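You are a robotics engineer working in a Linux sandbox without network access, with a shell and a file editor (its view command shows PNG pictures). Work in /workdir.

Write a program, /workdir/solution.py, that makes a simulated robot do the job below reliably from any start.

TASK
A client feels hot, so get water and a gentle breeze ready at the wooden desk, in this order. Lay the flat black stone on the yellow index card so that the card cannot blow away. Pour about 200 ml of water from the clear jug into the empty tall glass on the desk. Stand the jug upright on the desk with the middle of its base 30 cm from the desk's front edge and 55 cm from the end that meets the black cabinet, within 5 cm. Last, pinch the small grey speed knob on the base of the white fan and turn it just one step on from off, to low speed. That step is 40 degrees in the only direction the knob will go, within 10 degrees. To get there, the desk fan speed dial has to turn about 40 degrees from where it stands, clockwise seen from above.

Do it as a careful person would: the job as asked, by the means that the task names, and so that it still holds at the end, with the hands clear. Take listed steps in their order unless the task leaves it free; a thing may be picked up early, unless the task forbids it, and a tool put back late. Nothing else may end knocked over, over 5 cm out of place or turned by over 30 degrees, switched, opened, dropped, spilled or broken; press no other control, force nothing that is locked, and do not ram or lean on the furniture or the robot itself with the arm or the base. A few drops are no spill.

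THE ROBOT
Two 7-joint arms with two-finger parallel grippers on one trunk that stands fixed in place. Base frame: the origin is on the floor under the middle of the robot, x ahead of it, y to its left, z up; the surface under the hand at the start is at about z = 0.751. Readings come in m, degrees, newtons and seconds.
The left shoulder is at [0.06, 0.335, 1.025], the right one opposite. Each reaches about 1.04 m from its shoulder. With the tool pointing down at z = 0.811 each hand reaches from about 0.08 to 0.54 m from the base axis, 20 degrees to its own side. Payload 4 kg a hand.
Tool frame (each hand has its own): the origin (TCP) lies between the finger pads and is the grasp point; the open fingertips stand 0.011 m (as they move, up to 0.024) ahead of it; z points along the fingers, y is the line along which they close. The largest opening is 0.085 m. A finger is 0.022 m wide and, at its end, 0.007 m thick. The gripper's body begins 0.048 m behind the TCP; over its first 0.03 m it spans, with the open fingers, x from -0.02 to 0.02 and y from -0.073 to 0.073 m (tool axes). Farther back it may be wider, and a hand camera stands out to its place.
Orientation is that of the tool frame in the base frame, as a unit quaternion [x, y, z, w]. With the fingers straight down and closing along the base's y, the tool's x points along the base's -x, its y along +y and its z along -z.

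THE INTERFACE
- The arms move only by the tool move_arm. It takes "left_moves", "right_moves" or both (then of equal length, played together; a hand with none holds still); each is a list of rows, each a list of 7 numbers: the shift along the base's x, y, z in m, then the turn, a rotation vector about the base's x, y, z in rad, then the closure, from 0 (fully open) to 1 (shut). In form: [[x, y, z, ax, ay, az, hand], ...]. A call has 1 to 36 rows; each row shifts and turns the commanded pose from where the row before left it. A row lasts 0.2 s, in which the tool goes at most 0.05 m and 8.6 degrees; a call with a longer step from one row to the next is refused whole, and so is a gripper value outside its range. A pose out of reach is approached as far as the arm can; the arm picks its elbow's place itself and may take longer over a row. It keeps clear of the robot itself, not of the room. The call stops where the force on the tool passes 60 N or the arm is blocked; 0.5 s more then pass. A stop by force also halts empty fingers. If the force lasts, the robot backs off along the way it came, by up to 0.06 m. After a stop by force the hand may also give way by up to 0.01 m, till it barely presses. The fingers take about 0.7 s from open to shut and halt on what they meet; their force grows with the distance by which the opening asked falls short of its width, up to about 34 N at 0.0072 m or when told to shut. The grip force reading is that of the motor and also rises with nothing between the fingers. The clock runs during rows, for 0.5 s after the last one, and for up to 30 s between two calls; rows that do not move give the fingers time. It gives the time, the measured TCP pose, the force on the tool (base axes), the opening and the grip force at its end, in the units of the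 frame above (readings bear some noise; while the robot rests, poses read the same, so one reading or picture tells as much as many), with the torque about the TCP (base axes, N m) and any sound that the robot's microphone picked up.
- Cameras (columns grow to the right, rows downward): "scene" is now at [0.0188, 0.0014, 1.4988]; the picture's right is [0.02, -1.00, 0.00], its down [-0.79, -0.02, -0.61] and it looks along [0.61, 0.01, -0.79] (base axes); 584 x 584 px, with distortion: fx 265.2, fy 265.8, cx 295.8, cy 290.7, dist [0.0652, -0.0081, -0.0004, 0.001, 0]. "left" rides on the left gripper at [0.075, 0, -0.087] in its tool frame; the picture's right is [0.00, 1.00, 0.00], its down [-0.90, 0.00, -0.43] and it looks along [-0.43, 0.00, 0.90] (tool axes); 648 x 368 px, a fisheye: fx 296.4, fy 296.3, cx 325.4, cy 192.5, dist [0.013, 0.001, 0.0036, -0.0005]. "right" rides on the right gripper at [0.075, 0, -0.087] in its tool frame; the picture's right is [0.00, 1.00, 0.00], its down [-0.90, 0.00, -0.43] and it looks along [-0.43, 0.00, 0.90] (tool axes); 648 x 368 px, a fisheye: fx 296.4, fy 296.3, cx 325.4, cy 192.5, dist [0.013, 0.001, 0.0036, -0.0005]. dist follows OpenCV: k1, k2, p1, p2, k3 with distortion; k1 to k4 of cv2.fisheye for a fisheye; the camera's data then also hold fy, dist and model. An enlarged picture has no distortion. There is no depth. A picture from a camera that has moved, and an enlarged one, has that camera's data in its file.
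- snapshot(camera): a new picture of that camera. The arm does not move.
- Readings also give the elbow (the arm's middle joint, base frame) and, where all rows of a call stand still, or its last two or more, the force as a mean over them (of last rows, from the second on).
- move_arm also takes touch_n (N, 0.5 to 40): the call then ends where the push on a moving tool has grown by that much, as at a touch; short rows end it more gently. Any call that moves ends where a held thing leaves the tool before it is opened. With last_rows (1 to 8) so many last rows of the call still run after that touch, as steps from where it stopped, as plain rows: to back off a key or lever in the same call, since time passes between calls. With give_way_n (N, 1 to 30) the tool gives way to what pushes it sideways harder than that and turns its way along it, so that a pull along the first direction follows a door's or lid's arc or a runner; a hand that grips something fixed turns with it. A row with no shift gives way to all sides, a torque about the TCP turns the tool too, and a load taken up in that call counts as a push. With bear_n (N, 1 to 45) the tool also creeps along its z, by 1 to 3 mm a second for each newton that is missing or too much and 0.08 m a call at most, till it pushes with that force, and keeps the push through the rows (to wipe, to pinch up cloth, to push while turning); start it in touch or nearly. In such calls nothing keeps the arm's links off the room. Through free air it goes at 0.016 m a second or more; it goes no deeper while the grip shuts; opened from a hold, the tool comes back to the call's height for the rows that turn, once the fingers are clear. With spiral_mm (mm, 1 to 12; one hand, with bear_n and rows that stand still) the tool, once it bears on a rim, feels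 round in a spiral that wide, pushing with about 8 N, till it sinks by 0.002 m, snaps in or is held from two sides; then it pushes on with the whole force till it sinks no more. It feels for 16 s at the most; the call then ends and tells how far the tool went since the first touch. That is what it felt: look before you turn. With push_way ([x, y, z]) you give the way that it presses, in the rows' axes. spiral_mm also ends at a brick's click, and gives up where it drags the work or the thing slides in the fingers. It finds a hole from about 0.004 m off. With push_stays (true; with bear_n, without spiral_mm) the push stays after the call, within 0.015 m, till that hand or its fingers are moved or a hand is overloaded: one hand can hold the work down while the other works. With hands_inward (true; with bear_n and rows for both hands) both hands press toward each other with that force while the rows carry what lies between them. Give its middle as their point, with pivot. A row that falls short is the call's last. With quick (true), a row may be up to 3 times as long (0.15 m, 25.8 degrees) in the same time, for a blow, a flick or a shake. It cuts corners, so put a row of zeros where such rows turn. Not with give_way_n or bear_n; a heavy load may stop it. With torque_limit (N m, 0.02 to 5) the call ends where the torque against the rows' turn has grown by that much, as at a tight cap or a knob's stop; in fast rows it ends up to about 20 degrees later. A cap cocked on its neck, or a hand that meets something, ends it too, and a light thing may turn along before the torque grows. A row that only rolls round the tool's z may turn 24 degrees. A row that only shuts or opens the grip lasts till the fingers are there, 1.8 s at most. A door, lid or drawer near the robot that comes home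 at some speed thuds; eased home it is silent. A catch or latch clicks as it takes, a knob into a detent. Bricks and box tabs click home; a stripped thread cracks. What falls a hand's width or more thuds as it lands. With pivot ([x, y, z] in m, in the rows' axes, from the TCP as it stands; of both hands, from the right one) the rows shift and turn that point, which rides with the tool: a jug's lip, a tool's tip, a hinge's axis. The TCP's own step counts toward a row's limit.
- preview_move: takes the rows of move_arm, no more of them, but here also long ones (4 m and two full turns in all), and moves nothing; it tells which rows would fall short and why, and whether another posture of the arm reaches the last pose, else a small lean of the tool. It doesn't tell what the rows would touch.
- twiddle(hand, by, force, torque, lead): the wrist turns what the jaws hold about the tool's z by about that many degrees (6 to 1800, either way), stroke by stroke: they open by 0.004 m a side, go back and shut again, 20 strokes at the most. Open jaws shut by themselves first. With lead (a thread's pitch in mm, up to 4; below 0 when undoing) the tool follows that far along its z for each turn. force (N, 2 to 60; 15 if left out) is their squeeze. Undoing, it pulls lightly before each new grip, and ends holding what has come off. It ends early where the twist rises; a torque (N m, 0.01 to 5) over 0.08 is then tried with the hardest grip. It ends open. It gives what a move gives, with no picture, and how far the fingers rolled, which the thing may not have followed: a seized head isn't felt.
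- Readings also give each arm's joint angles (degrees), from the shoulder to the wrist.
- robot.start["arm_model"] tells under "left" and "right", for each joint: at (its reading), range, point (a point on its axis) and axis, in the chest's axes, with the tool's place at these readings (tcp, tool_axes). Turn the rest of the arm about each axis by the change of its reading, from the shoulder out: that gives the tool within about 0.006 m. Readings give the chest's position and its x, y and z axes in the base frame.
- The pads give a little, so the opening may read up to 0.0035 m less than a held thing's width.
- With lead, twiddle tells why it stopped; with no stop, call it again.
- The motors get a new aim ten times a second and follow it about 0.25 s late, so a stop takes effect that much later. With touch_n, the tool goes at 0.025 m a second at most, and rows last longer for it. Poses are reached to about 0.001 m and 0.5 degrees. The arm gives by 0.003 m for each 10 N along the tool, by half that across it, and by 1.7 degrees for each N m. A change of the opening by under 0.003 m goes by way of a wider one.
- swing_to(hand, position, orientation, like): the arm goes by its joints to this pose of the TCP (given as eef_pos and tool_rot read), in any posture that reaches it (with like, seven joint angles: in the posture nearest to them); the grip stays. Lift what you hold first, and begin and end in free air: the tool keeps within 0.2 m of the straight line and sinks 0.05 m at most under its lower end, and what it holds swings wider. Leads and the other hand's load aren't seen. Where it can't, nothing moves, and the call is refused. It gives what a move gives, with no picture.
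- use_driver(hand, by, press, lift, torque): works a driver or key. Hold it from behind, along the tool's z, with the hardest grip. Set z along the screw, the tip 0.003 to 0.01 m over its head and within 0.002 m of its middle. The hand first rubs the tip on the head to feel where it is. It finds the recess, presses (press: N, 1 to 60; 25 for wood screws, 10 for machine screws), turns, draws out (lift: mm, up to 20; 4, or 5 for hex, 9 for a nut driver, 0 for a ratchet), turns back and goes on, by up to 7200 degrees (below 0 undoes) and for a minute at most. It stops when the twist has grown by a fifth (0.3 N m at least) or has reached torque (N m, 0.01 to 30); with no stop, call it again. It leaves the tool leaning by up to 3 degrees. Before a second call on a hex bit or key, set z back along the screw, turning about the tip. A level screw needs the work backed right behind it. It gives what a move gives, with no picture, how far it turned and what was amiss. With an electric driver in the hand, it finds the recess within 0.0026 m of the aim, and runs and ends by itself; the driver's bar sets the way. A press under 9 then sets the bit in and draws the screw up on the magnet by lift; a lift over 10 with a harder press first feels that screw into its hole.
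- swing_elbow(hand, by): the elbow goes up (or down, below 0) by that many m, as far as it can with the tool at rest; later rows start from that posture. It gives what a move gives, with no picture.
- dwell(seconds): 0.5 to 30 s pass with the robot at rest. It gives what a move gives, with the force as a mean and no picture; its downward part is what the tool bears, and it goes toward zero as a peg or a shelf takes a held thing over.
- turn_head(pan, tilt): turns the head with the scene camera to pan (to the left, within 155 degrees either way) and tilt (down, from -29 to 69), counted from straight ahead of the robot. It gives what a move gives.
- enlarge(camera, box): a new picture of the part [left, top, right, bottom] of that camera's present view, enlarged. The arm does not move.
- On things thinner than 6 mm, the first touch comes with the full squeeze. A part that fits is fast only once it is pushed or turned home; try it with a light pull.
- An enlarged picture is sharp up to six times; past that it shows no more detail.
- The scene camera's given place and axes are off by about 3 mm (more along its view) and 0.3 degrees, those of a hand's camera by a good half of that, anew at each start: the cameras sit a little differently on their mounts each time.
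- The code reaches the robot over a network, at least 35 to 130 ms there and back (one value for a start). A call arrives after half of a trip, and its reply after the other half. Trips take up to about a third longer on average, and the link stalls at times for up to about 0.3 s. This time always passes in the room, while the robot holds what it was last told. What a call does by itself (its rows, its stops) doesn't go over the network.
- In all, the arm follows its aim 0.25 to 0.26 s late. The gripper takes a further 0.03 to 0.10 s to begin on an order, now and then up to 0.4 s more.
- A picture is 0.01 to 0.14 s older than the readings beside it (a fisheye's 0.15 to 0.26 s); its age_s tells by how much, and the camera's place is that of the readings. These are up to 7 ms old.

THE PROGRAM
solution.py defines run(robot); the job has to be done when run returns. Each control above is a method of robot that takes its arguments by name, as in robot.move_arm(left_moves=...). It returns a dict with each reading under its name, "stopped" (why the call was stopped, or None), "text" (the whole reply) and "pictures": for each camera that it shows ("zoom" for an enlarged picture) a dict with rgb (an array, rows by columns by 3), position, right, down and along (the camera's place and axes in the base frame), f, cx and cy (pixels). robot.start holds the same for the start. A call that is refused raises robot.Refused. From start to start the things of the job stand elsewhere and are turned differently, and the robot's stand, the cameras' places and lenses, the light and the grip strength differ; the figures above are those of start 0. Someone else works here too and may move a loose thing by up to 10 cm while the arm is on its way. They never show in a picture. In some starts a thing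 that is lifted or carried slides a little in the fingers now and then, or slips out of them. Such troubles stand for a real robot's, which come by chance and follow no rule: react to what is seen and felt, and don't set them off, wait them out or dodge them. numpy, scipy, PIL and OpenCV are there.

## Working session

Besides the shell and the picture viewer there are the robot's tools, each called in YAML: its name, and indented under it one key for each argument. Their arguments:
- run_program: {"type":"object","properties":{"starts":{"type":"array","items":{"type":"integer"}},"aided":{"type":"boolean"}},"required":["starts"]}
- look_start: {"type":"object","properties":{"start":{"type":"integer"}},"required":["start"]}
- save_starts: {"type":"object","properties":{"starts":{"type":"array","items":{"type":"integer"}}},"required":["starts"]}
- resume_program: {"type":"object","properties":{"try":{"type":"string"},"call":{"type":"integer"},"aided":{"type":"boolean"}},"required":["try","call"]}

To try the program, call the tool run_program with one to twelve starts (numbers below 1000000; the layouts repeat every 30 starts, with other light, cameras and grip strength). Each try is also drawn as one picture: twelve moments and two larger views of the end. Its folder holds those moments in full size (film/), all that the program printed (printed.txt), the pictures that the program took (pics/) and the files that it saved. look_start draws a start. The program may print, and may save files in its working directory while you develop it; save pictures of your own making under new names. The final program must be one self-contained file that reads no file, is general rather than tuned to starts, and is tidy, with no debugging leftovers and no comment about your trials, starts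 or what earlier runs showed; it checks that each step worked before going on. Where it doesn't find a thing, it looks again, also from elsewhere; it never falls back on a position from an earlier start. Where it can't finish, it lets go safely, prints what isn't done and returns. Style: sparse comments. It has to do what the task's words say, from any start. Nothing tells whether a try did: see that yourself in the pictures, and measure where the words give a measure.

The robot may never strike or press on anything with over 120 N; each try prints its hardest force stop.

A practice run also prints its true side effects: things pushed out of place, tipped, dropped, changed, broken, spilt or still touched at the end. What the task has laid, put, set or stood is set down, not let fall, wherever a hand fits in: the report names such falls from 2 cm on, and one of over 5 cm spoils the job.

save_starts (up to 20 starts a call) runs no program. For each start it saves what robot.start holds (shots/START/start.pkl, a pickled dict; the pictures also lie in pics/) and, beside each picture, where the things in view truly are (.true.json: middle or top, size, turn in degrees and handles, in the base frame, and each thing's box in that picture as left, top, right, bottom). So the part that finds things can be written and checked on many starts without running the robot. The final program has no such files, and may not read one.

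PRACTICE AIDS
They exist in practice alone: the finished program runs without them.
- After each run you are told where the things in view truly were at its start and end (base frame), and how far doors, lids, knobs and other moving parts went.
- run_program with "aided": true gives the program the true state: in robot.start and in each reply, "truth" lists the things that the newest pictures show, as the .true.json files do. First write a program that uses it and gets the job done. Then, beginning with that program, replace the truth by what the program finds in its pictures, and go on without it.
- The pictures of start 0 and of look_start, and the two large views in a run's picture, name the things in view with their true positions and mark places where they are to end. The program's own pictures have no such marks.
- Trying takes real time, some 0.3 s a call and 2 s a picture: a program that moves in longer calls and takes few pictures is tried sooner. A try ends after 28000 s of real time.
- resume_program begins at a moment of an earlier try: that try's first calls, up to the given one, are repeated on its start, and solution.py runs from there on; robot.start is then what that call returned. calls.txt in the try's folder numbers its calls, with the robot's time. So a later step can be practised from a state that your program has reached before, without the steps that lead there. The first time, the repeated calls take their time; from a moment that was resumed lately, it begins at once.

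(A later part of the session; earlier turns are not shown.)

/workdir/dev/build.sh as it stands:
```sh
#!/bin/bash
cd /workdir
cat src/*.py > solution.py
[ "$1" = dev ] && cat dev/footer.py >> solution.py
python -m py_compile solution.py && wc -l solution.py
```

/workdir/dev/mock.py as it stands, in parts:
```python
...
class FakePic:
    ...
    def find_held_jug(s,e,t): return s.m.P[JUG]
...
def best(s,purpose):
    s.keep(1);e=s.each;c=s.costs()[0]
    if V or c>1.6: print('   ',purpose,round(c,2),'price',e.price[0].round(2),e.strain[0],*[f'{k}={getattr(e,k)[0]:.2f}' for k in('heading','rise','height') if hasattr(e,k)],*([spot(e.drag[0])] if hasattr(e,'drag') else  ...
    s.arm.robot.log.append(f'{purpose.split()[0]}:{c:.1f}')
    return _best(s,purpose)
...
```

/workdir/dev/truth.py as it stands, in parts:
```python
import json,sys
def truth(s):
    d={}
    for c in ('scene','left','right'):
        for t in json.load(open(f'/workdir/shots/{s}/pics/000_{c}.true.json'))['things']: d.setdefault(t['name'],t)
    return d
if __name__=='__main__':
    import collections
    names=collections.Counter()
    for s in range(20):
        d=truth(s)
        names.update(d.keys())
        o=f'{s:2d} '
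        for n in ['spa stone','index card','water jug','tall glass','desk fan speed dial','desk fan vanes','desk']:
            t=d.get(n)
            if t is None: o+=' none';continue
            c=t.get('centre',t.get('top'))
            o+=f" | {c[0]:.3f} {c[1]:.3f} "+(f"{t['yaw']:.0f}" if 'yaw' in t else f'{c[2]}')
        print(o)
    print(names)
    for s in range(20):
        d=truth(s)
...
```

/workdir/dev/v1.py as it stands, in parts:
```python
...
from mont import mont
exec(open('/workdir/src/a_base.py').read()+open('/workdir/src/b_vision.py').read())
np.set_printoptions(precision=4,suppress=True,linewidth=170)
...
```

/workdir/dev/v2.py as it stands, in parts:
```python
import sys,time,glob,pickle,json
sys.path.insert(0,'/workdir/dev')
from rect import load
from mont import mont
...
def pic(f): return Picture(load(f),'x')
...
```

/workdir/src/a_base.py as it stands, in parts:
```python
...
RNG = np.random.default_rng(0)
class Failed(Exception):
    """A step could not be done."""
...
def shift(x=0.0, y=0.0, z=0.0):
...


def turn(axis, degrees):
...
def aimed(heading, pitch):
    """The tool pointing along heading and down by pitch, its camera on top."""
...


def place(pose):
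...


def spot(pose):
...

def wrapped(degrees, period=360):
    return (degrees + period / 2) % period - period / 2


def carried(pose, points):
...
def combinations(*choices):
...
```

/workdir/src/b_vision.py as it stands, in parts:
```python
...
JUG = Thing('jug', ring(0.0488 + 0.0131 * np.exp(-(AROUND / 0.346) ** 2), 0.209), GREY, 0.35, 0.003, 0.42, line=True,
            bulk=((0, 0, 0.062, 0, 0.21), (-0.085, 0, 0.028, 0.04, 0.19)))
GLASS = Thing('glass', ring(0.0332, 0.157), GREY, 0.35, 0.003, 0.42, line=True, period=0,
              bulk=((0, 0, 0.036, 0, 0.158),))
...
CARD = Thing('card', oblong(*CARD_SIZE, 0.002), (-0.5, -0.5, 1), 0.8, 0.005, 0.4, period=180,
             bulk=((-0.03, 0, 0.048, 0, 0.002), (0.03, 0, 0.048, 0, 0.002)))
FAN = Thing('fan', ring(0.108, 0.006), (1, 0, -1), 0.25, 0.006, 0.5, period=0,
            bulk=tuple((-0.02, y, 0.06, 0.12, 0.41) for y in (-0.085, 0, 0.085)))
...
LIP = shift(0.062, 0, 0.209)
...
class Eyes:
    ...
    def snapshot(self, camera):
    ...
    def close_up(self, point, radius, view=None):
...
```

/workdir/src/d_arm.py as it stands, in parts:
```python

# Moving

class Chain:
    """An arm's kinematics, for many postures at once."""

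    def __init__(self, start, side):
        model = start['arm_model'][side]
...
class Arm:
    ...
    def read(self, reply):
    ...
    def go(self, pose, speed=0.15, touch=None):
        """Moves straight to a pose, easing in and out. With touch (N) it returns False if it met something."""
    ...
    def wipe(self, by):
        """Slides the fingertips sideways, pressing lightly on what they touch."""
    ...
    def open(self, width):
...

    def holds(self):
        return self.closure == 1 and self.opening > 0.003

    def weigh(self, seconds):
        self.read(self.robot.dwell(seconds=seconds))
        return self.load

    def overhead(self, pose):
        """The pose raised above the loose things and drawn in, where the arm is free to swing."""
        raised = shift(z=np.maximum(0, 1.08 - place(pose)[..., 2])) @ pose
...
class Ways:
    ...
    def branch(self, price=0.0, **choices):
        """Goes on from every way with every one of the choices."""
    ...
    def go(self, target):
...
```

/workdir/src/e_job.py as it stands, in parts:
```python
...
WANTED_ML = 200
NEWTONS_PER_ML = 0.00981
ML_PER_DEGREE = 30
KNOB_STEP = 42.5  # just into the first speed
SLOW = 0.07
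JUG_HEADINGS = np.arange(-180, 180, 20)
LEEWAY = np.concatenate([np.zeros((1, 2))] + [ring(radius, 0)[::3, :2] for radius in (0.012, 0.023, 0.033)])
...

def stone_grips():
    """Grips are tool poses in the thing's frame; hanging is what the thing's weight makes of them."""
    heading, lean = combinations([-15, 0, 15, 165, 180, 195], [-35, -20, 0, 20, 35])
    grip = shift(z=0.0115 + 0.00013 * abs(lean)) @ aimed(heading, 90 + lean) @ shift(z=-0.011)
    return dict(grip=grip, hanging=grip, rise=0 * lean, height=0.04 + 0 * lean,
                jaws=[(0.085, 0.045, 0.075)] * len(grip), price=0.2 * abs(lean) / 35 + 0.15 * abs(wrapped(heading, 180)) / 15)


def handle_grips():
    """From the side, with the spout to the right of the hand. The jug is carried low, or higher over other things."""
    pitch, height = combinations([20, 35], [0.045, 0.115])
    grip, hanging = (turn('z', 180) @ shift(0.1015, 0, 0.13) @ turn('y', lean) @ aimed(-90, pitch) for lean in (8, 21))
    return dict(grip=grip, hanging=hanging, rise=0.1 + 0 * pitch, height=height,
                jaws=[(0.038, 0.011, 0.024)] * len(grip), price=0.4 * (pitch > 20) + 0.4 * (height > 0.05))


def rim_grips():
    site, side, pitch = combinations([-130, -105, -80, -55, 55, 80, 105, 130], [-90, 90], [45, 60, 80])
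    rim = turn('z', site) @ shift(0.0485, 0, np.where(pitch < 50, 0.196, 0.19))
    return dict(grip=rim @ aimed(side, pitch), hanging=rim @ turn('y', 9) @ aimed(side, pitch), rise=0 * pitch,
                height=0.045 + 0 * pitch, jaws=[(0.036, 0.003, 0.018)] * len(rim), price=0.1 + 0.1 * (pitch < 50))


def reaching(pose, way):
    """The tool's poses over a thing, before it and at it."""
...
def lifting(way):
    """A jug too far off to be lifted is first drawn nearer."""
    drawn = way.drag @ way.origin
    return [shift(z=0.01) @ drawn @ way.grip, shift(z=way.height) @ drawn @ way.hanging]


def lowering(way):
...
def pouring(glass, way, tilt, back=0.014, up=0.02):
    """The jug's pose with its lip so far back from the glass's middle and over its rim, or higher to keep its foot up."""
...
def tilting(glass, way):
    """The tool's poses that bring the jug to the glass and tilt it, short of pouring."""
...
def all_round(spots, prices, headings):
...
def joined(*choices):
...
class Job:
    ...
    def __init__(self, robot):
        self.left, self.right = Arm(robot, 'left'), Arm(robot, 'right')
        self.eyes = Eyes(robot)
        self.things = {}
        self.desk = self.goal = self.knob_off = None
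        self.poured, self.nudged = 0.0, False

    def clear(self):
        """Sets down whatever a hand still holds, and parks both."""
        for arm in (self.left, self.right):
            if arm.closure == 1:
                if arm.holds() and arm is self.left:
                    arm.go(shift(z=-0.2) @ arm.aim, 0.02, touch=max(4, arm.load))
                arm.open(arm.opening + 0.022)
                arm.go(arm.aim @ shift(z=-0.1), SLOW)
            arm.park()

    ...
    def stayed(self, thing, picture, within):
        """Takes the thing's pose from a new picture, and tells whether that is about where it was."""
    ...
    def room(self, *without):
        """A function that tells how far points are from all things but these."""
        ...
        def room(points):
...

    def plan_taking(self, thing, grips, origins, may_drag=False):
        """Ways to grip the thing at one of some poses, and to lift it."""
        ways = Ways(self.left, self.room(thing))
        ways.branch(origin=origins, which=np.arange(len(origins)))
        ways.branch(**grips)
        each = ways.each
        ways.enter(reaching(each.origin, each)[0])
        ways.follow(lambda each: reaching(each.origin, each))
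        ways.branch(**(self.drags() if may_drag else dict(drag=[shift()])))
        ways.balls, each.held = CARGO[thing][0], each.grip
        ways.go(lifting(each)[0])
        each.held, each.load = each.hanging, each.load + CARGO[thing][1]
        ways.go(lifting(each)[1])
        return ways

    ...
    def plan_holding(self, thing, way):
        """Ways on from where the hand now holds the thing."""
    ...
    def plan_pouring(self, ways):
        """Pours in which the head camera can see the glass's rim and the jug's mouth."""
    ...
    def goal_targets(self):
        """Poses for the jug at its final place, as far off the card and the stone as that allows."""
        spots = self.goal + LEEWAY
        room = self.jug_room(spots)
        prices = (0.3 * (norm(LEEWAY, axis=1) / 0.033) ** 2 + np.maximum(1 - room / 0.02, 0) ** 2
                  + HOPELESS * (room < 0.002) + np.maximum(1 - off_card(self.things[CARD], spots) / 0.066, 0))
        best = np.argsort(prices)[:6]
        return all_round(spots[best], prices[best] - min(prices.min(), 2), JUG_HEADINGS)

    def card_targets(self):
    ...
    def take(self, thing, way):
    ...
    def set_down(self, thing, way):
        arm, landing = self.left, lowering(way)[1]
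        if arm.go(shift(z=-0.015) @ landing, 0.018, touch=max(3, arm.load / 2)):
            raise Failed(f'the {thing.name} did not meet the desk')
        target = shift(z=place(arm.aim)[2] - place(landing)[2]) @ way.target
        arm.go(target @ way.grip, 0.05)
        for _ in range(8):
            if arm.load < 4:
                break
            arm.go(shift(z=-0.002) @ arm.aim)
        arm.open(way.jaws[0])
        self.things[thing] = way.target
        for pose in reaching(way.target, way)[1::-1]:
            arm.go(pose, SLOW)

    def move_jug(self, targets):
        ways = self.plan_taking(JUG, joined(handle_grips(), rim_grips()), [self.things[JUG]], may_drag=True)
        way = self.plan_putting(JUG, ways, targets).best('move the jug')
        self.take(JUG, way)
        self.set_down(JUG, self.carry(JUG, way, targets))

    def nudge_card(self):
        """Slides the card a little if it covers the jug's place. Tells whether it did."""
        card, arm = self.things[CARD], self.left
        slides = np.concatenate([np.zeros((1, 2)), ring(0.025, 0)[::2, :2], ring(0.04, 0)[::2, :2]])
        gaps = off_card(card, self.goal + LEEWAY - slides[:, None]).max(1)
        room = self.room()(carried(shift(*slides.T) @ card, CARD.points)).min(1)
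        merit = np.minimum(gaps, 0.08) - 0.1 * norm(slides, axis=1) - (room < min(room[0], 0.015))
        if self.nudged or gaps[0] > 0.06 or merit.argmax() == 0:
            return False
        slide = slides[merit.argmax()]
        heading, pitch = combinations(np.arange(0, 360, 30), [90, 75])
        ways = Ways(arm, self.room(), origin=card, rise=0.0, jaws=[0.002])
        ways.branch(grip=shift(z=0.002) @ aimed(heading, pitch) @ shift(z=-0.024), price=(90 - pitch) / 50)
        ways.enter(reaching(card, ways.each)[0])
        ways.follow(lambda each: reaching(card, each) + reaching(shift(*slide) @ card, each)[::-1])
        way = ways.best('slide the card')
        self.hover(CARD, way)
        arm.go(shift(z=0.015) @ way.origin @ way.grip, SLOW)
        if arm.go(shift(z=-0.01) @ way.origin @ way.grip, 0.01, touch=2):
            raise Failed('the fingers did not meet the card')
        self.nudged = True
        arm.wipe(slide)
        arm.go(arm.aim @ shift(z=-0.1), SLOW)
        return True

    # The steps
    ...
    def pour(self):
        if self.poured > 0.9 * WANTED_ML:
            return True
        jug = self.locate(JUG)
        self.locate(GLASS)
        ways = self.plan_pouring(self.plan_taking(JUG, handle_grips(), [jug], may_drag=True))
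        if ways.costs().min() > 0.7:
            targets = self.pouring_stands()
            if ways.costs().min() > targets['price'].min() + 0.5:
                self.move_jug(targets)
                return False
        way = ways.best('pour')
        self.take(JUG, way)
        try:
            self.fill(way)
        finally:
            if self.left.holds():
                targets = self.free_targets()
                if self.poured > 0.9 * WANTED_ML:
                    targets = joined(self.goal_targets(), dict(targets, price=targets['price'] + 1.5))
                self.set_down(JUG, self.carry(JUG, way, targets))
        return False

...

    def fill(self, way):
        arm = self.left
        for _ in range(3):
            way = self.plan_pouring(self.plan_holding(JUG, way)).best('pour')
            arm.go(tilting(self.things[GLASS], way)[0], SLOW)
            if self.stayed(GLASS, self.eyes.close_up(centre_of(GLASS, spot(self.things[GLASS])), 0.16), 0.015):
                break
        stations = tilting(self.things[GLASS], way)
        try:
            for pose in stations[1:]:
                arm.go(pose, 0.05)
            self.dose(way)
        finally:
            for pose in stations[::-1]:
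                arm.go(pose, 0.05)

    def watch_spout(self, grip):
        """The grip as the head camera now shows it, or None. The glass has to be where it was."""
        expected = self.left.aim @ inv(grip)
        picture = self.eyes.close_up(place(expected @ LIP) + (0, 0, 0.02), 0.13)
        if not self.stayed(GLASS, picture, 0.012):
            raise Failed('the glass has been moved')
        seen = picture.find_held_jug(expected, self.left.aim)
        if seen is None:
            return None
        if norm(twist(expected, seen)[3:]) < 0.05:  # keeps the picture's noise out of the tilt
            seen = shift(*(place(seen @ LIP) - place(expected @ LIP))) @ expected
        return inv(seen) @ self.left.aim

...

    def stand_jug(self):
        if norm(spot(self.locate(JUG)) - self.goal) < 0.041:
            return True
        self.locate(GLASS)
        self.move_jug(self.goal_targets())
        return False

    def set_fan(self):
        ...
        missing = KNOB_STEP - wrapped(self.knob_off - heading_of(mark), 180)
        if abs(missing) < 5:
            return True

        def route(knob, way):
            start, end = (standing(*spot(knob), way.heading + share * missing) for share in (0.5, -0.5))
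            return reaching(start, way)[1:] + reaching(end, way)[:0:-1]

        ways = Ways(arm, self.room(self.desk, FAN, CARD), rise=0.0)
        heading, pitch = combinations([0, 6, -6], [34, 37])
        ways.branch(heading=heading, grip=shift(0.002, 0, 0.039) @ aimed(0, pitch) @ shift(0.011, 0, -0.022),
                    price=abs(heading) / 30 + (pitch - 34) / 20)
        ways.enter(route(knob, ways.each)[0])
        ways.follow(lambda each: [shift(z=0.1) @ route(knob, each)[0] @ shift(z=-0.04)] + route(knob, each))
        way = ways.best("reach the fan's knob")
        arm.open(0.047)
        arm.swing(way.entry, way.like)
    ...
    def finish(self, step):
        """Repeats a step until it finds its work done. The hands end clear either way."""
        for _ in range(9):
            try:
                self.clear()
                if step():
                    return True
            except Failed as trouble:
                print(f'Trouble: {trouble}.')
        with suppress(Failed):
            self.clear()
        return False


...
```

```bash
cd /workdir; cp -r src src_v1; python - <<'EOF'
import re
def sub(path, pairs):
    s=open(path).read()
    for a,b in pairs:
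        assert s.count(a)==1,(a,s.count(a))
        s=s.replace(a,b)
    open(path,'w').write(s)

sub('src/a_base.py',[('''def wrapped(''','''def tilt_of(pose):
    return np.degrees(np.arccos(pose[2, 2]))


def wrapped(''')])

sub('src/d_arm.py',[('''    def holds(self):
        return self.closure == 1 and self.opening > 0.003
''','''    def holds(self):
        if self.closure == 1:
            self.open(0)
        return self.closure == 1 and self.opening > 0.003

    def let_go(self, width):
        self.open(width)
        self.go(self.aim @ shift(z=-0.1), SLOW)
'''),('''# Moving

''','''# Moving

SLOW = 0.07


''')])

sub('src/e_job.py',[
('SLOW = 0.07\n',''),
('''    """Grips are tool poses in the thing's frame; hanging is what the thing's weight makes of them."""
    heading, lean = combinations([-15, 0, 15, 165, 180, 195], [-35, -20, 0, 20, 35])
    grip = shift(z=0.0115 + 0.00013 * abs(lean)) @ aimed(heading, 90 + lean) @ shift(z=-0.011)
    return dict(grip=grip, hanging=grip, rise=0 * lean, height=0.04 + 0 * lean,
                jaws=[(0.085, 0.045, 0.075)] * len(grip), price=0.2 * abs(lean) / 35 + 0.15 * abs(wrapped(heading, 180)) / 15)
''','''    heading, lean = combinations([-15, 0, 15, 165, 180, 195], [-35, -20, 0, 20, 35])
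    grip = shift(z=0.0115 + 0.00013 * abs(lean)) @ aimed(heading, 90 + lean) @ shift(z=-0.011)
    return grips(grip, grip, (0.085, 0.045, 0.075), abs(lean) / 175 + abs(wrapped(heading, 180)) / 100, height=0.04)
'''),
('''def stone_grips():''','''def grips(grip, hanging, jaws, price, height=0.045, rise=0.0, tip=0.0):
    """Tool poses in a thing's frame, and what the thing's weight makes of them once it hangs in the fingers.

    jaws: the opening to come in with, and the least and the most that the fingers may shut to.
    height: how high the thing is carried. rise: how far the hand comes down before it moves in.
    tip: how far the jug is leant forward as it is lifted, which eases its leverage on the fingers.
    """
    height, rise, tip = (np.broadcast_to(value, len(grip)) for value in (height, rise, tip))
    return dict(grip=grip, hanging=hanging, jaws=[jaws] * len(grip), price=price, height=height, rise=rise, tip=tip)


def stone_grips():'''),
('''def handle_grips():''','''def handle_grips(price=0.0):'''),
('''    return dict(grip=grip, hanging=hanging, rise=0.1 + 0 * pitch, height=height,
                jaws=[(0.038, 0.011, 0.024)] * len(grip), price=0.4 * (pitch > 20) + 0.4 * (height > 0.05))
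''','''    price = price + 0.4 * (pitch > 20) + 0.4 * (height > 0.05)
    return grips(grip, hanging, (0.038, 0.011, 0.024), price, height, rise=0.1, tip=24)
'''),
('np.where(pitch < 50, 0.196, 0.19))','np.where(pitch < 50, 0.191, 0.184))'),
('''    return dict(grip=rim @ aimed(side, pitch), hanging=rim @ turn('y', 9) @ aimed(side, pitch), rise=0 * pitch,
                height=0.045 + 0 * pitch, jaws=[(0.036, 0.003, 0.018)] * len(rim), price=0.1 + 0.1 * (pitch < 50))
''','''    grip, hanging = (rim @ turn('y', sag) @ aimed(side, pitch) for sag in (0, 6))
    return grips(grip, hanging, (0.036, 0.003, 0.018), 0.1 + 0.1 * (pitch < 50))
'''),
('''    drawn = way.drag @ way.origin
    return [shift(z=0.01) @ drawn @ way.grip, shift(z=way.height) @ drawn @ way.hanging]
''','''    drawn = way.drag @ way.origin
    tipped = drawn @ shift(0.06) @ turn('y', way.tip) @ shift(-0.06)
    return [shift(z=0.01) @ drawn @ way.grip, shift(z=way.height) @ tipped @ way.hanging]
'''),
('''        self.poured, self.nudged = 0.0, False
''','''        self.poured, self.nudged, self.setbacks = 0.0, False, 0
'''),
('''                if arm.holds() and arm is self.left:
                    arm.go(shift(z=-0.2) @ arm.aim, 0.02, touch=max(4, arm.load))
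                arm.open(arm.opening + 0.022)
                arm.go(arm.aim @ shift(z=-0.1), SLOW)
''','''                if arm is self.left and arm.holds():
                    arm.go(shift(z=-0.2) @ arm.aim, 0.02, touch=max(4, arm.load))
                arm.let_go(max(arm.opening + 0.022, 0.036))
'''),
('''    def plan_taking(self, thing, grips, origins, may_drag=False):
        """Ways to grip the thing at one of some poses, and to lift it."""
''','''    def plan_taking(self, thing, choices, origins, may_drag=False):
        """Ways to grip the thing at one of some poses, and to lift it. After setbacks other grips get a chance."""
        luck = min(self.setbacks, 3) * RNG.uniform(0, 0.15, len(choices['price']))
'''),
('ways.branch(**grips)',"ways.branch(**dict(choices, price=choices['price'] + luck))"),
('''        return all_round(spots[best], prices[best] - min(prices.min(), 2), JUG_HEADINGS)
''','''        targets = all_round(spots[best], prices[best] - min(prices.min(), 2), JUG_HEADINGS)
        middle = spot(targets['target'] @ shift(-0.023))  # of the jug with its handle
        return dict(targets, price=targets['price'] + 30 * np.maximum(norm(middle - self.goal, axis=1) - 0.036, 0))
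'''),
('''        if arm.go(shift(z=-0.015) @ landing, 0.018, touch=max(3, arm.load / 2)):
''','''        if arm.go(shift(z=-0.02) @ landing, 0.018, touch=max(3, arm.load / 2)):
'''),
('''        for _ in range(8):
            if arm.load < 4:
                break
            arm.go(shift(z=-0.002) @ arm.aim)
        arm.open(way.jaws[0])
        self.things[thing] = way.target
        for pose in reaching(way.target, way)[1::-1]:
            arm.go(pose, SLOW)
''','''        for _ in range(20):
            if arm.load < 3:
                break
            arm.go(shift(z=-0.002) @ arm.aim)
        self.things[thing] = way.target
        arm.let_go(way.jaws[0])
        if way.rise:
            arm.go(shift(z=way.rise) @ arm.aim, SLOW)
'''),
('joined(handle_grips(), rim_grips())','joined(handle_grips(price=0.4), rim_grips())'),
('''        arm.go(shift(z=0.015) @ way.origin @ way.grip, SLOW)
        if arm.go(shift(z=-0.01) @ way.origin @ way.grip, 0.01, touch=2):
            raise Failed('the fingers did not meet the card')
        self.nudged = True
        arm.wipe(slide)
        arm.go(arm.aim @ shift(z=-0.1), SLOW)
        return True
''','''        for _ in range(3):  # the card follows the fingers only part of the way
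            rest = spot(way.origin) + slide - spot(self.things[CARD])
            if not 0.008 < norm(rest) < 0.042:
                break
            arm.go(shift(z=0.015) @ self.things[CARD] @ way.grip, SLOW)
            if arm.go(shift(z=-0.025) @ arm.aim, 0.01, touch=2):
                raise Failed('the fingers did not meet the card')
            self.nudged = True
            arm.wipe(rest)
            arm.go(arm.aim @ shift(z=-0.1), SLOW)
            self.stayed(CARD, self.eyes.snapshot('left'), 0.04)
        return True
'''),
('''        way = ways.best('pour')
        self.take(JUG, way)
        try:
            self.fill(way)
        finally:
''','''        way = ways.best('pour')
        self.take(JUG, way)
        try:
            self.fill(way)
        finally:
'''),
('''    def fill(self, way):
        arm = self.left
        for _ in range(3):
            way = self.plan_pouring(self.plan_holding(JUG, way)).best('pour')
''','''    def fill(self, way):
        arm = self.left
        for _ in range(3):
            way.heading = self.plan_pouring(self.plan_holding(JUG, way)).best('pour').heading
'''),
('''        stations = tilting(self.things[GLASS], way)
        try:
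            for pose in stations[1:]:
                arm.go(pose, 0.05)
            self.dose(way)
        finally:
            for pose in stations[::-1]:
                arm.go(pose, 0.05)
''','''        glass = self.things[GLASS]
        try:
            for pose in tilting(glass, way)[1:]:
                arm.go(pose, 0.05)
            self.dose(way)
        finally:
            if arm.holds():
                for pose in tilting(glass, way)[::-1]:
                    arm.go(pose, 0.05)
'''),
])
s=open('src/e_job.py').read()
a=s.index('    def watch_spout');b=s.index('    def stand_jug')
s=s[:a]+'''    def watch_spout(self, way):
        """Corrects the grip by what the head camera shows, if it shows the jug. The glass has to be where it was."""
        expected = self.left.aim @ inv(way.grip)
        picture = self.eyes.close_up(place(expected @ LIP) + (0, 0, 0.02), 0.13)
        if not self.stayed(GLASS, picture, 0.012):
            raise Failed('the glass has been moved')
        seen = picture.find_held_jug(expected, self.left.aim)
        if seen is not None:
            grip = inv(seen) @ self.left.aim
            way.grip, way.hanging = grip, way.hanging @ inv(way.grip) @ grip
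        return seen is not None

    def dose(self, way):
        """Tilts the jug step by step until it has lost the weight of the water wanted."""
        arm = self.left

        def tilt_by(degrees, up=0.02):
            tilt = tilt_of(arm.aim @ inv(way.grip)) + degrees
            if tilt > 88:
                raise Failed('no more water comes out of the jug')
            arm.go(pouring(self.things[GLASS], way, tilt, up=up) @ way.grip, 0.04)

        if not self.watch_spout(way):
            raise Failed("the jug's spout is out of sight")
        full = arm.weigh(20) + self.poured * NEWTONS_PER_ML
        step = 2.5
        for _ in range(3):
            while self.poured < 0.95 * WANTED_ML:
                tilt_by(step)
                before, self.poured = self.poured, (full - arm.weigh(4)) / NEWTONS_PER_ML
                still_to_come = 0.5 * max(self.poured - before, 0)
                step = np.clip(0.5 * (WANTED_ML - self.poured - still_to_come) / ML_PER_DEGREE, 0.1, 2.5)
                if self.poured < 0.8 * WANTED_ML:
                    self.watch_spout(way)
            tilt_by(-8, up=0.03)
            self.poured = (full - arm.weigh(10)) / NEWTONS_PER_ML
            if self.poured > 0.92 * WANTED_ML:
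                break
            step = 8 + 0.5 * (WANTED_ML - self.poured) / ML_PER_DEGREE
        print(f'Poured about {self.poured:.0f} ml.')

'''+s[b:]
s=s.replace('''        for _ in range(9):
            try:''','''        self.setbacks = 0
        for _ in range(9):
            try:''').replace('''            except Failed as trouble:
''','''            except (Failed, self.left.robot.Refused) as trouble:
                self.setbacks += 1
''').replace('self.room(self.desk, FAN, CARD)','self.room(self.desk, FAN)')
open('src/e_job.py','w').write(s)
EOF
cd dev; (timeout 550 python mock.py 0 3 8 11 > /tmp/m1.txt 2>&1 &) ; timeout 550 python mock.py 1 4 6 13 > /tmp/m2.txt 2>&1; sleep 5; cat /tmp/m1.txt /tmp/m2.txt
```

```text
0 stone[0.3  0.34]-54 card[0.65 0.24]118 jug[0.82 0.05]-9 glass[0.29 0.02]56
Poured about 193 ml.
All done.
   lay:0.4 set:0.2 move:1.1 set:0.6 pour:0.2 pour:0.1 set:0.1 reach:0.2 | ml 193 goal 0.005 card 0.186 worst 0.000 sim 333 cpu 50
3 stone[0.4  0.26]55 card[0.46 0.05]-179 jug[0.62 0.14]93 glass[ 0.3  -0.24]-180
Poured about 193 ml.
All done.
   slide:0.2 lay:0.3 set:0.2 move:0.8 set:0.6 pour:0.4 pour:0.3 set:0.2 reach:0.2 | ml 193 goal 0.028 card 0.039 worst 0.000 sim 354 cpu 54
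8 stone[0.33 0.26]-39 card[0.55 0.24]158 jug[0.82 0.03]-78 glass[0.3  0.01]78
Poured about 193 ml.
All done.
   lay:0.4 set:0.1 pour:0.6 pour:0.2 set:0.1 reach:0.2 | ml 193 goal 0.005 card 0.110 worst 0.000 sim 285 cpu 16
11 stone[0.37 0.34]147 card[0.61 0.17]-178 jug[0.95 0.08]165 glass[ 0.43 -0.18]12
Poured about 193 ml.
All done.
   lay:0.3 set:0.2 move:1.4 set:0.4 pour:0.2 pour:0.1 set:0.0 reach:0.2 | ml 193 goal 0.005 card 0.079 worst 0.000 sim 320 cpu 55
1 stone[0.39 0.17]93 card[0.58 0.23]66 jug[0.95 0.09]-8 glass[ 0.43 -0.09]-45
Poured about 193 ml.
All done.
   lay:0.3 set:0.2 move:1.3 set:0.4 pour:0.3 pour:0.2 set:0.1 reach:0.2 | ml 193 goal 0.005 card 0.075 worst 0.000 sim 325 cpu 53
4 stone[0.34 0.25]-172 card[ 0.57 -0.02]-82 jug[0.91 0.07]161 glass[ 0.4  -0.33]-117
    move the jug 2.03 price 1.53 [0.   0.   0.   0.41 0.   0.   0.   0.58] rise=0.00 height=0.04 [-0.19  0.  ] [0.6  0.18] -140 q [ 78.  56.  86.  68. -16.  79. -65.]
Poured about 193 ml.
All done.
   slide:0.2 lay:0.4 set:0.2 move:2.0 set:1.1 pour:0.7 pour:0.2 set:0.2 reach:0.2 | ml 193 goal 0.007 card 0.061 worst 0.000 sim 366 cpu 79
6 stone[ 0.37 -0.03]146 card[0.6  0.01]-95 jug[0.92 0.06]-172 glass[ 0.3  -0.19]-74
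Poured about 193 ml.
All done.
   slide:0.2 lay:0.3 set:0.2 move:1.2 set:0.4 pour:0.2 pour:0.1 set:0.0 reach:0.2 | ml 193 goal 0.007 card 0.059 worst 0.000 sim 360 cpu 60
13 stone[0.45 0.29]-117 card[0.52 0.09]7 jug[0.72 0.11]48 glass[0.27 0.04]-132
Poured about 193 ml.
All done.
   slide:0.2 lay:0.3 set:0.2 move:0.9 set:0.6 pour:0.3 pour:0.1 set:0.1 reach:0.2 | ml 193 goal 0.024 card 0.066 worst 0.000 sim 362 cpu 52
```

```bash
cd /workdir; dev/build.sh dev
```

```text
1154 solution.py
```

run_program:
  starts: [31,64,66,73,47,79,72,44,76,48,45,62]
  aided: true

```text
start 31: the program ran to its end; ended at 561 s after 198 calls; force stops 0; side effects: none; picture: runs/011_start31/film.png
truly, at the start (base frame, m): spa stone middle [0.393, 0.172, 0.761], turned 93.0 degrees; index card middle [0.585, 0.235, 0.752], turned 66.0 degrees; water jug middle [0.928, 0.092, 0.856], turned 172.0 degrees; tall glass middle [0.432, -0.087, 0.83], turned -45.0 degrees; desk top [0.77, 0.347, 0.751], turned -90.0 degrees; desk fan speed dial middle [0.815, -0.21, 0.798], turned to 0.0 degrees (shut 0.0, open 120.0); tissue middle [0.61, -0.285, 0.805]; open tissue box middle [0.605, -0.285, 0.786], turned -87.0 degrees; glass coaster middle [0.59, -0.1, 0.755], turned -90.0 degrees; desk fan vanes middle [0.843, -0.21, 1.016], turned to 0.0 degrees (shut 0.0, open 180.0)
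truly, at the end (base frame, m): spa stone middle [0.584, 0.232, 0.763], turned 124.0 degrees; index card middle [0.585, 0.235, 0.752], turned 65.0 degrees; water jug middle [0.577, 0.107, 0.856], turned 20.0 degrees; tall glass middle [0.432, -0.087, 0.83], turned -45.0 degrees; desk top [0.77, 0.347, 0.751], turned -90.0 degrees; desk fan speed dial middle [0.815, -0.21, 0.798], turned to 43.0 degrees (shut 0.0, open 120.0)
truly, parts that move: desk fan speed dial turns from 0 (shut) to 120 (open) degrees: 0 at the start, 0 to 43 on the way, 43 at the end; desk fan vanes turns from 0 (shut) to 180 (open) degrees: 0 at the start, 0 to 21567 on the way, 21567 at the end; rating slider slides from 0 (shut) to 200 (open) mm: 140 at the start, 140 to 140 on the way, 140 at the end; metronome catch slides from 0 (shut) to 28 (open) mm: 28 at the start, 28 to 28 on the way, 28 at the end; metronome rod turns from -34 (shut) to 34 (open) degrees: -0 at the start, -0 to -0 on the way, -0 at the end; metronome weight slides from -30 (shut) to 28 (open) mm: -0 at the start, -0 to -0 on the way, -0 at the end; winding key turns from 0 (shut) to 360 (open) degrees: 0 at the start, 0 to 0 on the way, 0 at the end; dial turns from 0 (shut) to 355 (open) degrees: 0 at the start, 0 to 0 on the way, 0 at the end
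] -60
[57]   see jug left 0.75 [0.9507 0.0877] -9.4
[63] set the jug down 0.54 price 0.47 [ 0.    0.    0.    0.22  0.    0.14  0.   -0.  ] rise=0.00 height=0.04 target [0.645 0.042] -60
[73]   see jug scene 0.51 [ 0.6522 -0.0124] -66.9
[74]   see glass scene 0.98 [ 0.4287 -0.0849] 0.0
[74] pour 0.52 price 0.23 [ 0.    0.    0.    0.36  0.    0.14  0.37 -0.  ] heading=-160.00 rise=0.10 height=0.04 drag [0. 0.]
[78]   see jug left 0.39 [ 0.6573 -0.019 ] -67.0
[85] pour 0.22 price 0.13 [ 0.    0.    0.    0.26  0.    0.15  0.   -0.  ] heading=-160.00 rise=0.10 height=0.04
[88]   see glass scene 0.96 [ 0.4286 -0.085 ] 0.0
[91]   see glass scene 0.9 [ 0.4286 -0.0851] 0.0
[95]   see glass scene 0.81 [ 0.4287 -0.085 ] 0.0
[98]   see glass scene 0.8 [ 0.4288 -0.0848] 0.0
[101]   see glass scene 0.82 [ 0.4288 -0.0849] 0.0
[104]   see glass scene 0.8 [ 0.4288 -0.0849] 0.0
[107]   see glass scene 0.79 [ 0.4287 -0.0849] 0.0
[110]   see glass scene 0.79 [ 0.4287 -0.0849] 0.0
[113]   see glass scene 0.81 [ 0.4287 -0.085 ] 0.0
Poured about 196 ml.
[124] set the jug down 0.29 price 0.06 [ 0.    0.06  0.    0.31  0.    0.36  0.   -0.  ] rise=0.10 height=0.04 target [0.555 0.102] -120
[140]   see jug scene 0.97 [0.519  0.1373] -130.2
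[141]   see glass scene 0.97 [ 0.4287 -0.0849] 0.0
[141] move the jug 0.3 price 0.15 [0.   0.   0.   0.39 0.   0.   0.   0.  ] rise=0.00 height=0.04 drag [0. 0.] target [0.555 0.102] -160
[145]   see jug left 0.87 [0.5223 0.1378] -129.7
Trouble: the jug did not come up with the hand.
[158]   see jug scene 0.97 [0.5149 0.1361] -140.6
[159]   see glass scene 0.97 [ 0.4287 -0.0849] 0.0
[159] move the jug 0.32 price 0.19 [ 0.    0.    0.    0.35  0.    0.    0.   -0.  ] rise=0.00 height=0.04 drag [0. 0.] target [0.555 0.102] -160
[163]   see jug left 0.88 [0.5182 0.1368] -138.1
[169] set the jug down 0.13 price 0.03 [ 0.    0.    0.    0.33  0.    0.    0.   -0.  ] rise=0.00 height=0.04 target [0.555 0.102] -160
[179]   see jug scene 0.97 [0.5487 0.0981] -160.9
[180]   see fan scene 0.72 [ 0.8764 -0.2056] 0.0
[181]   see knob scene 0.7 [ 0.8055 -0.2042] 0.0
[181]   see mark scene 0.7 [ 0.8192 -0.2053] -0.5
[181] reach the fan's knob 0.21 price 0.06 [ 0.   0.   0.   0.4  0.   0.   0.  -0. ] heading=0.00 rise=0.00
[187]   see knob right 0.59 [ 0.816 -0.211] 0.0
[197]   see fan scene 0.71 [ 0.8766 -0.2056] 0.0
[198]   see knob scene 0.69 [ 0.8058 -0.204 ] 0.0
[198]   see mark scene 0.67 [ 0.8169 -0.2117] 136.4
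All done.
cpu 121.399230377 clock 560.4

start 64: the program ran to its end; ended at 530 s after 172 calls; force stops 0; side effects: none; picture: runs/011_start64/film.png
truly, at the start (base frame, m): spa stone middle [0.337, 0.251, 0.761], turned -172.0 degrees; index card middle [0.57, -0.018, 0.752], turned -82.0 degrees; water jug middle [0.928, 0.061, 0.856], turned -19.0 degrees; tall glass middle [0.401, -0.326, 0.83], turned -117.0 degrees; desk top [0.72, 0.247, 0.751], turned -90.0 degrees; desk fan speed dial middle [0.765, -0.31, 0.798], turned to 0.0 degrees (shut 0.0, open 120.0); tissue middle [0.559, -0.385, 0.805]; metronome weight middle [0.782, 0.22, 0.898], slid to -0.0 (shut -0.03, open 0.028); glass coaster middle [0.54, -0.2, 0.755], turned -90.0 degrees; desk fan vanes middle [0.793, -0.31, 1.016], turned to 0.0 degrees (shut 0.0, open 180.0); open tissue box middle [0.555, -0.385, 0.786], turned -87.0 degrees
truly, at the end (base frame, m): spa stone middle [0.591, -0.047, 0.763], turned -112.0 degrees; index card middle [0.586, -0.022, 0.752], turned -82.0 degrees; water jug middle [0.504, 0.013, 0.856], turned 14.0 degrees; tall glass middle [0.401, -0.326, 0.83], turned -117.0 degrees; desk top [0.72, 0.247, 0.751], turned -90.0 degrees; desk fan speed dial middle [0.765, -0.31, 0.798], turned to 42.6 degrees (shut 0.0, open 120.0)
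truly, parts that move: desk fan speed dial turns from 0 (shut) to 120 (open) degrees: 0 at the start, 0 to 42.6 on the way, 42.6 at the end; metronome weight slides from -30 (shut) to 28 (open) mm: -0 at the start, -0 to -0 on the way, -0 at the end; desk fan vanes turns from 0 (shut) to 180 (open) degrees: 0 at the start, 0 to 18253.7 on the way, 18253.7 at the end; metronome catch slides from 0 (shut) to 28 (open) mm: 28 at the start, 28 to 28 on the way, 28 at the end; winding key turns from 0 (shut) to 360 (open) degrees: 0 at the start, 0 to 0 on the way, 0 at the end; metronome rod turns from -34 (shut) to 34 (open) degrees: -0 at the start, -0 to -0 on the way, -0 at the end; rating slider slides from 0 (shut) to 200 (open) mm: 140 at the start, 140 to 140 on the way, 140 at the end; red tapping pad slides from 0 (shut) to 6 (open) mm: -0 at the start, -0 to -0 on the way, -0 at the end
0.    0.41  0.    0.    0.   -0.  ] rise=0.00 height=0.04 target [ 0.591 -0.043] 58
[44]   see card left 0.58 [ 0.5864 -0.0212] 99.7
[52]   see stone scene 0.96 [ 0.5913 -0.0384] 42.3
[53]   see card scene 0.76 [ 0.588  -0.0167] 98.3
[54]   see jug scene 0.88 [0.9061 0.0762] 159.1
[55]   see glass scene 0.98 [ 0.4029 -0.3191] 0.0
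[55] move the jug 2.54 price 1.52 [0.   0.   0.   0.41 0.   0.   0.   0.93] rise=0.00 height=0.04 drag [-0.194  0.   ] target [0.595 0.182] -140
[59]   see jug left 0.62 [0.9075 0.0697] 158.7
[65] set the jug down 1.3 price 0.87 [0.   0.   0.   0.34 0.   0.   0.   0.57] rise=0.00 height=0.04 target [0.595 0.182] -140
[74]   see jug scene 0.73 [0.6632 0.2682] -145.6
[75]   see glass scene 0.98 [ 0.4029 -0.3191] 0.0
[75] move the jug 1.14 price 0.97 [0.   0.   0.   0.41 0.   0.   0.   0.06] rise=0.00 height=0.04 drag [0. 0.] target [0.415 0.002] -180
[79]   see jug left 0.67 [0.6625 0.2616] -146.0
[85] set the jug down 1.01 price 0.87 [0.   0.   0.   0.35 0.   0.   0.   0.14] rise=0.00 height=0.04 target [0.475 0.122] -180
[95]   see jug scene 0.98 [0.4756 0.1314] -176.6
[96]   see glass scene 0.98 [ 0.4029 -0.3191] 0.0
[96] pour 0.75 price 0.51 [0.   0.   0.   0.44 0.   0.   0.   0.22] heading=-150.00 rise=0.10 height=0.12 drag [0. 0.]
[100]   see jug left 0.69 [0.4755 0.126 ] -153.5
[107] pour 0.22 price 0.08 [0.   0.   0.   0.3  0.   0.   0.   0.22] heading=-150.00 rise=0.10 height=0.12
[109]   see glass scene 0.98 [ 0.4029 -0.3191] 0.0
[112]   see glass scene 0.97 [ 0.4028 -0.319 ] 0.0
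[116]   see glass scene 0.97 [ 0.4029 -0.319 ] 0.0
[119]   see glass scene 0.97 [ 0.4028 -0.3191] 0.0
[122]   see glass scene 0.96 [ 0.4028 -0.319 ] 0.0
[125]   see glass scene 0.9 [ 0.4027 -0.319 ] 0.0
[128]   see glass scene 0.88 [ 0.4026 -0.319 ] 0.0
Poured about 202 ml.
[143] set the jug down 0.17 price 0.07 [0.   0.   0.   0.22 0.   0.   0.   0.23] rise=0.10 height=0.12 target [0.482 0.002] -160
[153]   see jug scene 0.94 [0.4816 0.0128] -167.7
[154]   see fan scene 0.77 [ 0.8341 -0.3031] 0.0
[155]   see knob scene 0.67 [ 0.7639 -0.3005] 0.0
[155]   see mark scene 0.69 [ 0.7771 -0.3032] -1.7
[155] reach the fan's knob 0.22 price 0.06 [ 0.    0.    0.    0.4   0.    0.    0.08 -0.  ] heading=0.00 rise=0.00
[161]   see knob right 0.59 [ 0.7631 -0.3092] 0.0
[171]   see fan scene 0.77 [ 0.8338 -0.303 ] 0.0
[172]   see knob scene 0.66 [ 0.7639 -0.3003] 0.0
[172]   see mark scene 0.67 [ 0.7745 -0.3096] 139.4
All done.
cpu 122.753952167 clock 529.5

start 66: the program ran to its end; ended at 576 s after 180 calls; force stops 0; side effects: none; picture: runs/011_start66/film.png
truly, at the start (base frame, m): spa stone middle [0.366, -0.026, 0.761], turned 146.0 degrees; index card middle [0.598, 0.009, 0.752], turned -95.0 degrees; water jug middle [0.944, 0.061, 0.856], turned 8.0 degrees; tall glass middle [0.298, -0.194, 0.83], turned -74.0 degrees; desk top [0.77, 0.297, 0.751], turned -90.0 degrees; desk fan speed dial middle [0.815, -0.26, 0.798], turned to 0.0 degrees (shut 0.0, open 120.0); tissue middle [0.61, -0.335, 0.805]; open tissue box middle [0.605, -0.335, 0.786], turned -87.0 degrees
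truly, at the end (base frame, m): spa stone middle [0.611, -0.025, 0.763], turned -138.0 degrees; index card middle [0.615, 0.004, 0.752], turned -93.0 degrees; water jug middle [0.536, 0.064, 0.856], turned 40.0 degrees; tall glass middle [0.298, -0.194, 0.83], turned -74.0 degrees; desk top [0.77, 0.297, 0.751], turned -90.0 degrees; desk fan speed dial middle [0.815, -0.26, 0.798], turned to 42.6 degrees (shut 0.0, open 120.0)
truly, parts that move: desk fan speed dial turns from 0 (shut) to 120 (open) degrees: 0 at the start, 0 to 42.6 on the way, 42.6 at the end; metronome weight slides from -30 (shut) to 28 (open) mm: -0 at the start, -0 to -0 on the way, -0 at the end; metronome catch slides from 0 (shut) to 28 (open) mm: 28 at the start, 28 to 28 on the way, 28 at the end; winding key turns from 0 (shut) to 360 (open) degrees: 0 at the start, 0 to 0 on the way, 0 at the end; metronome rod turns from -34 (shut) to 34 (open) degrees: -0 at the start, -0 to -0 on the way, -0 at the end; desk fan vanes turns from 0 (shut) to 180 (open) degrees: 0 at the start, 0 to 19442.5 on the way, 19442.5 at the end; rating slider slides from 0 (shut) to 200 (open) mm: 140 at the start, 140 to 140 on the way, 140 at the end; dial turns from 0 (shut) to 355 (open) degrees: 0 at the start, 0 to 0 on the way, 0 at the end
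.2962 -0.1906] 0.0
[66] move the jug 1.24 price 1.09 [ 0.    0.    0.    0.37  0.    0.14  0.   -0.  ] rise=0.00 height=0.04 drag [-0.193  0.07 ] target [0.64  0.172] -140
[70]   see jug left 0.79 [0.9205 0.0613] -173.5
Trouble: the left hand met something on its way.
[76]   see jug scene 0.81 [0.9154 0.0655] -167.8
[77]   see glass scene 0.97 [ 0.2962 -0.1906] 0.0
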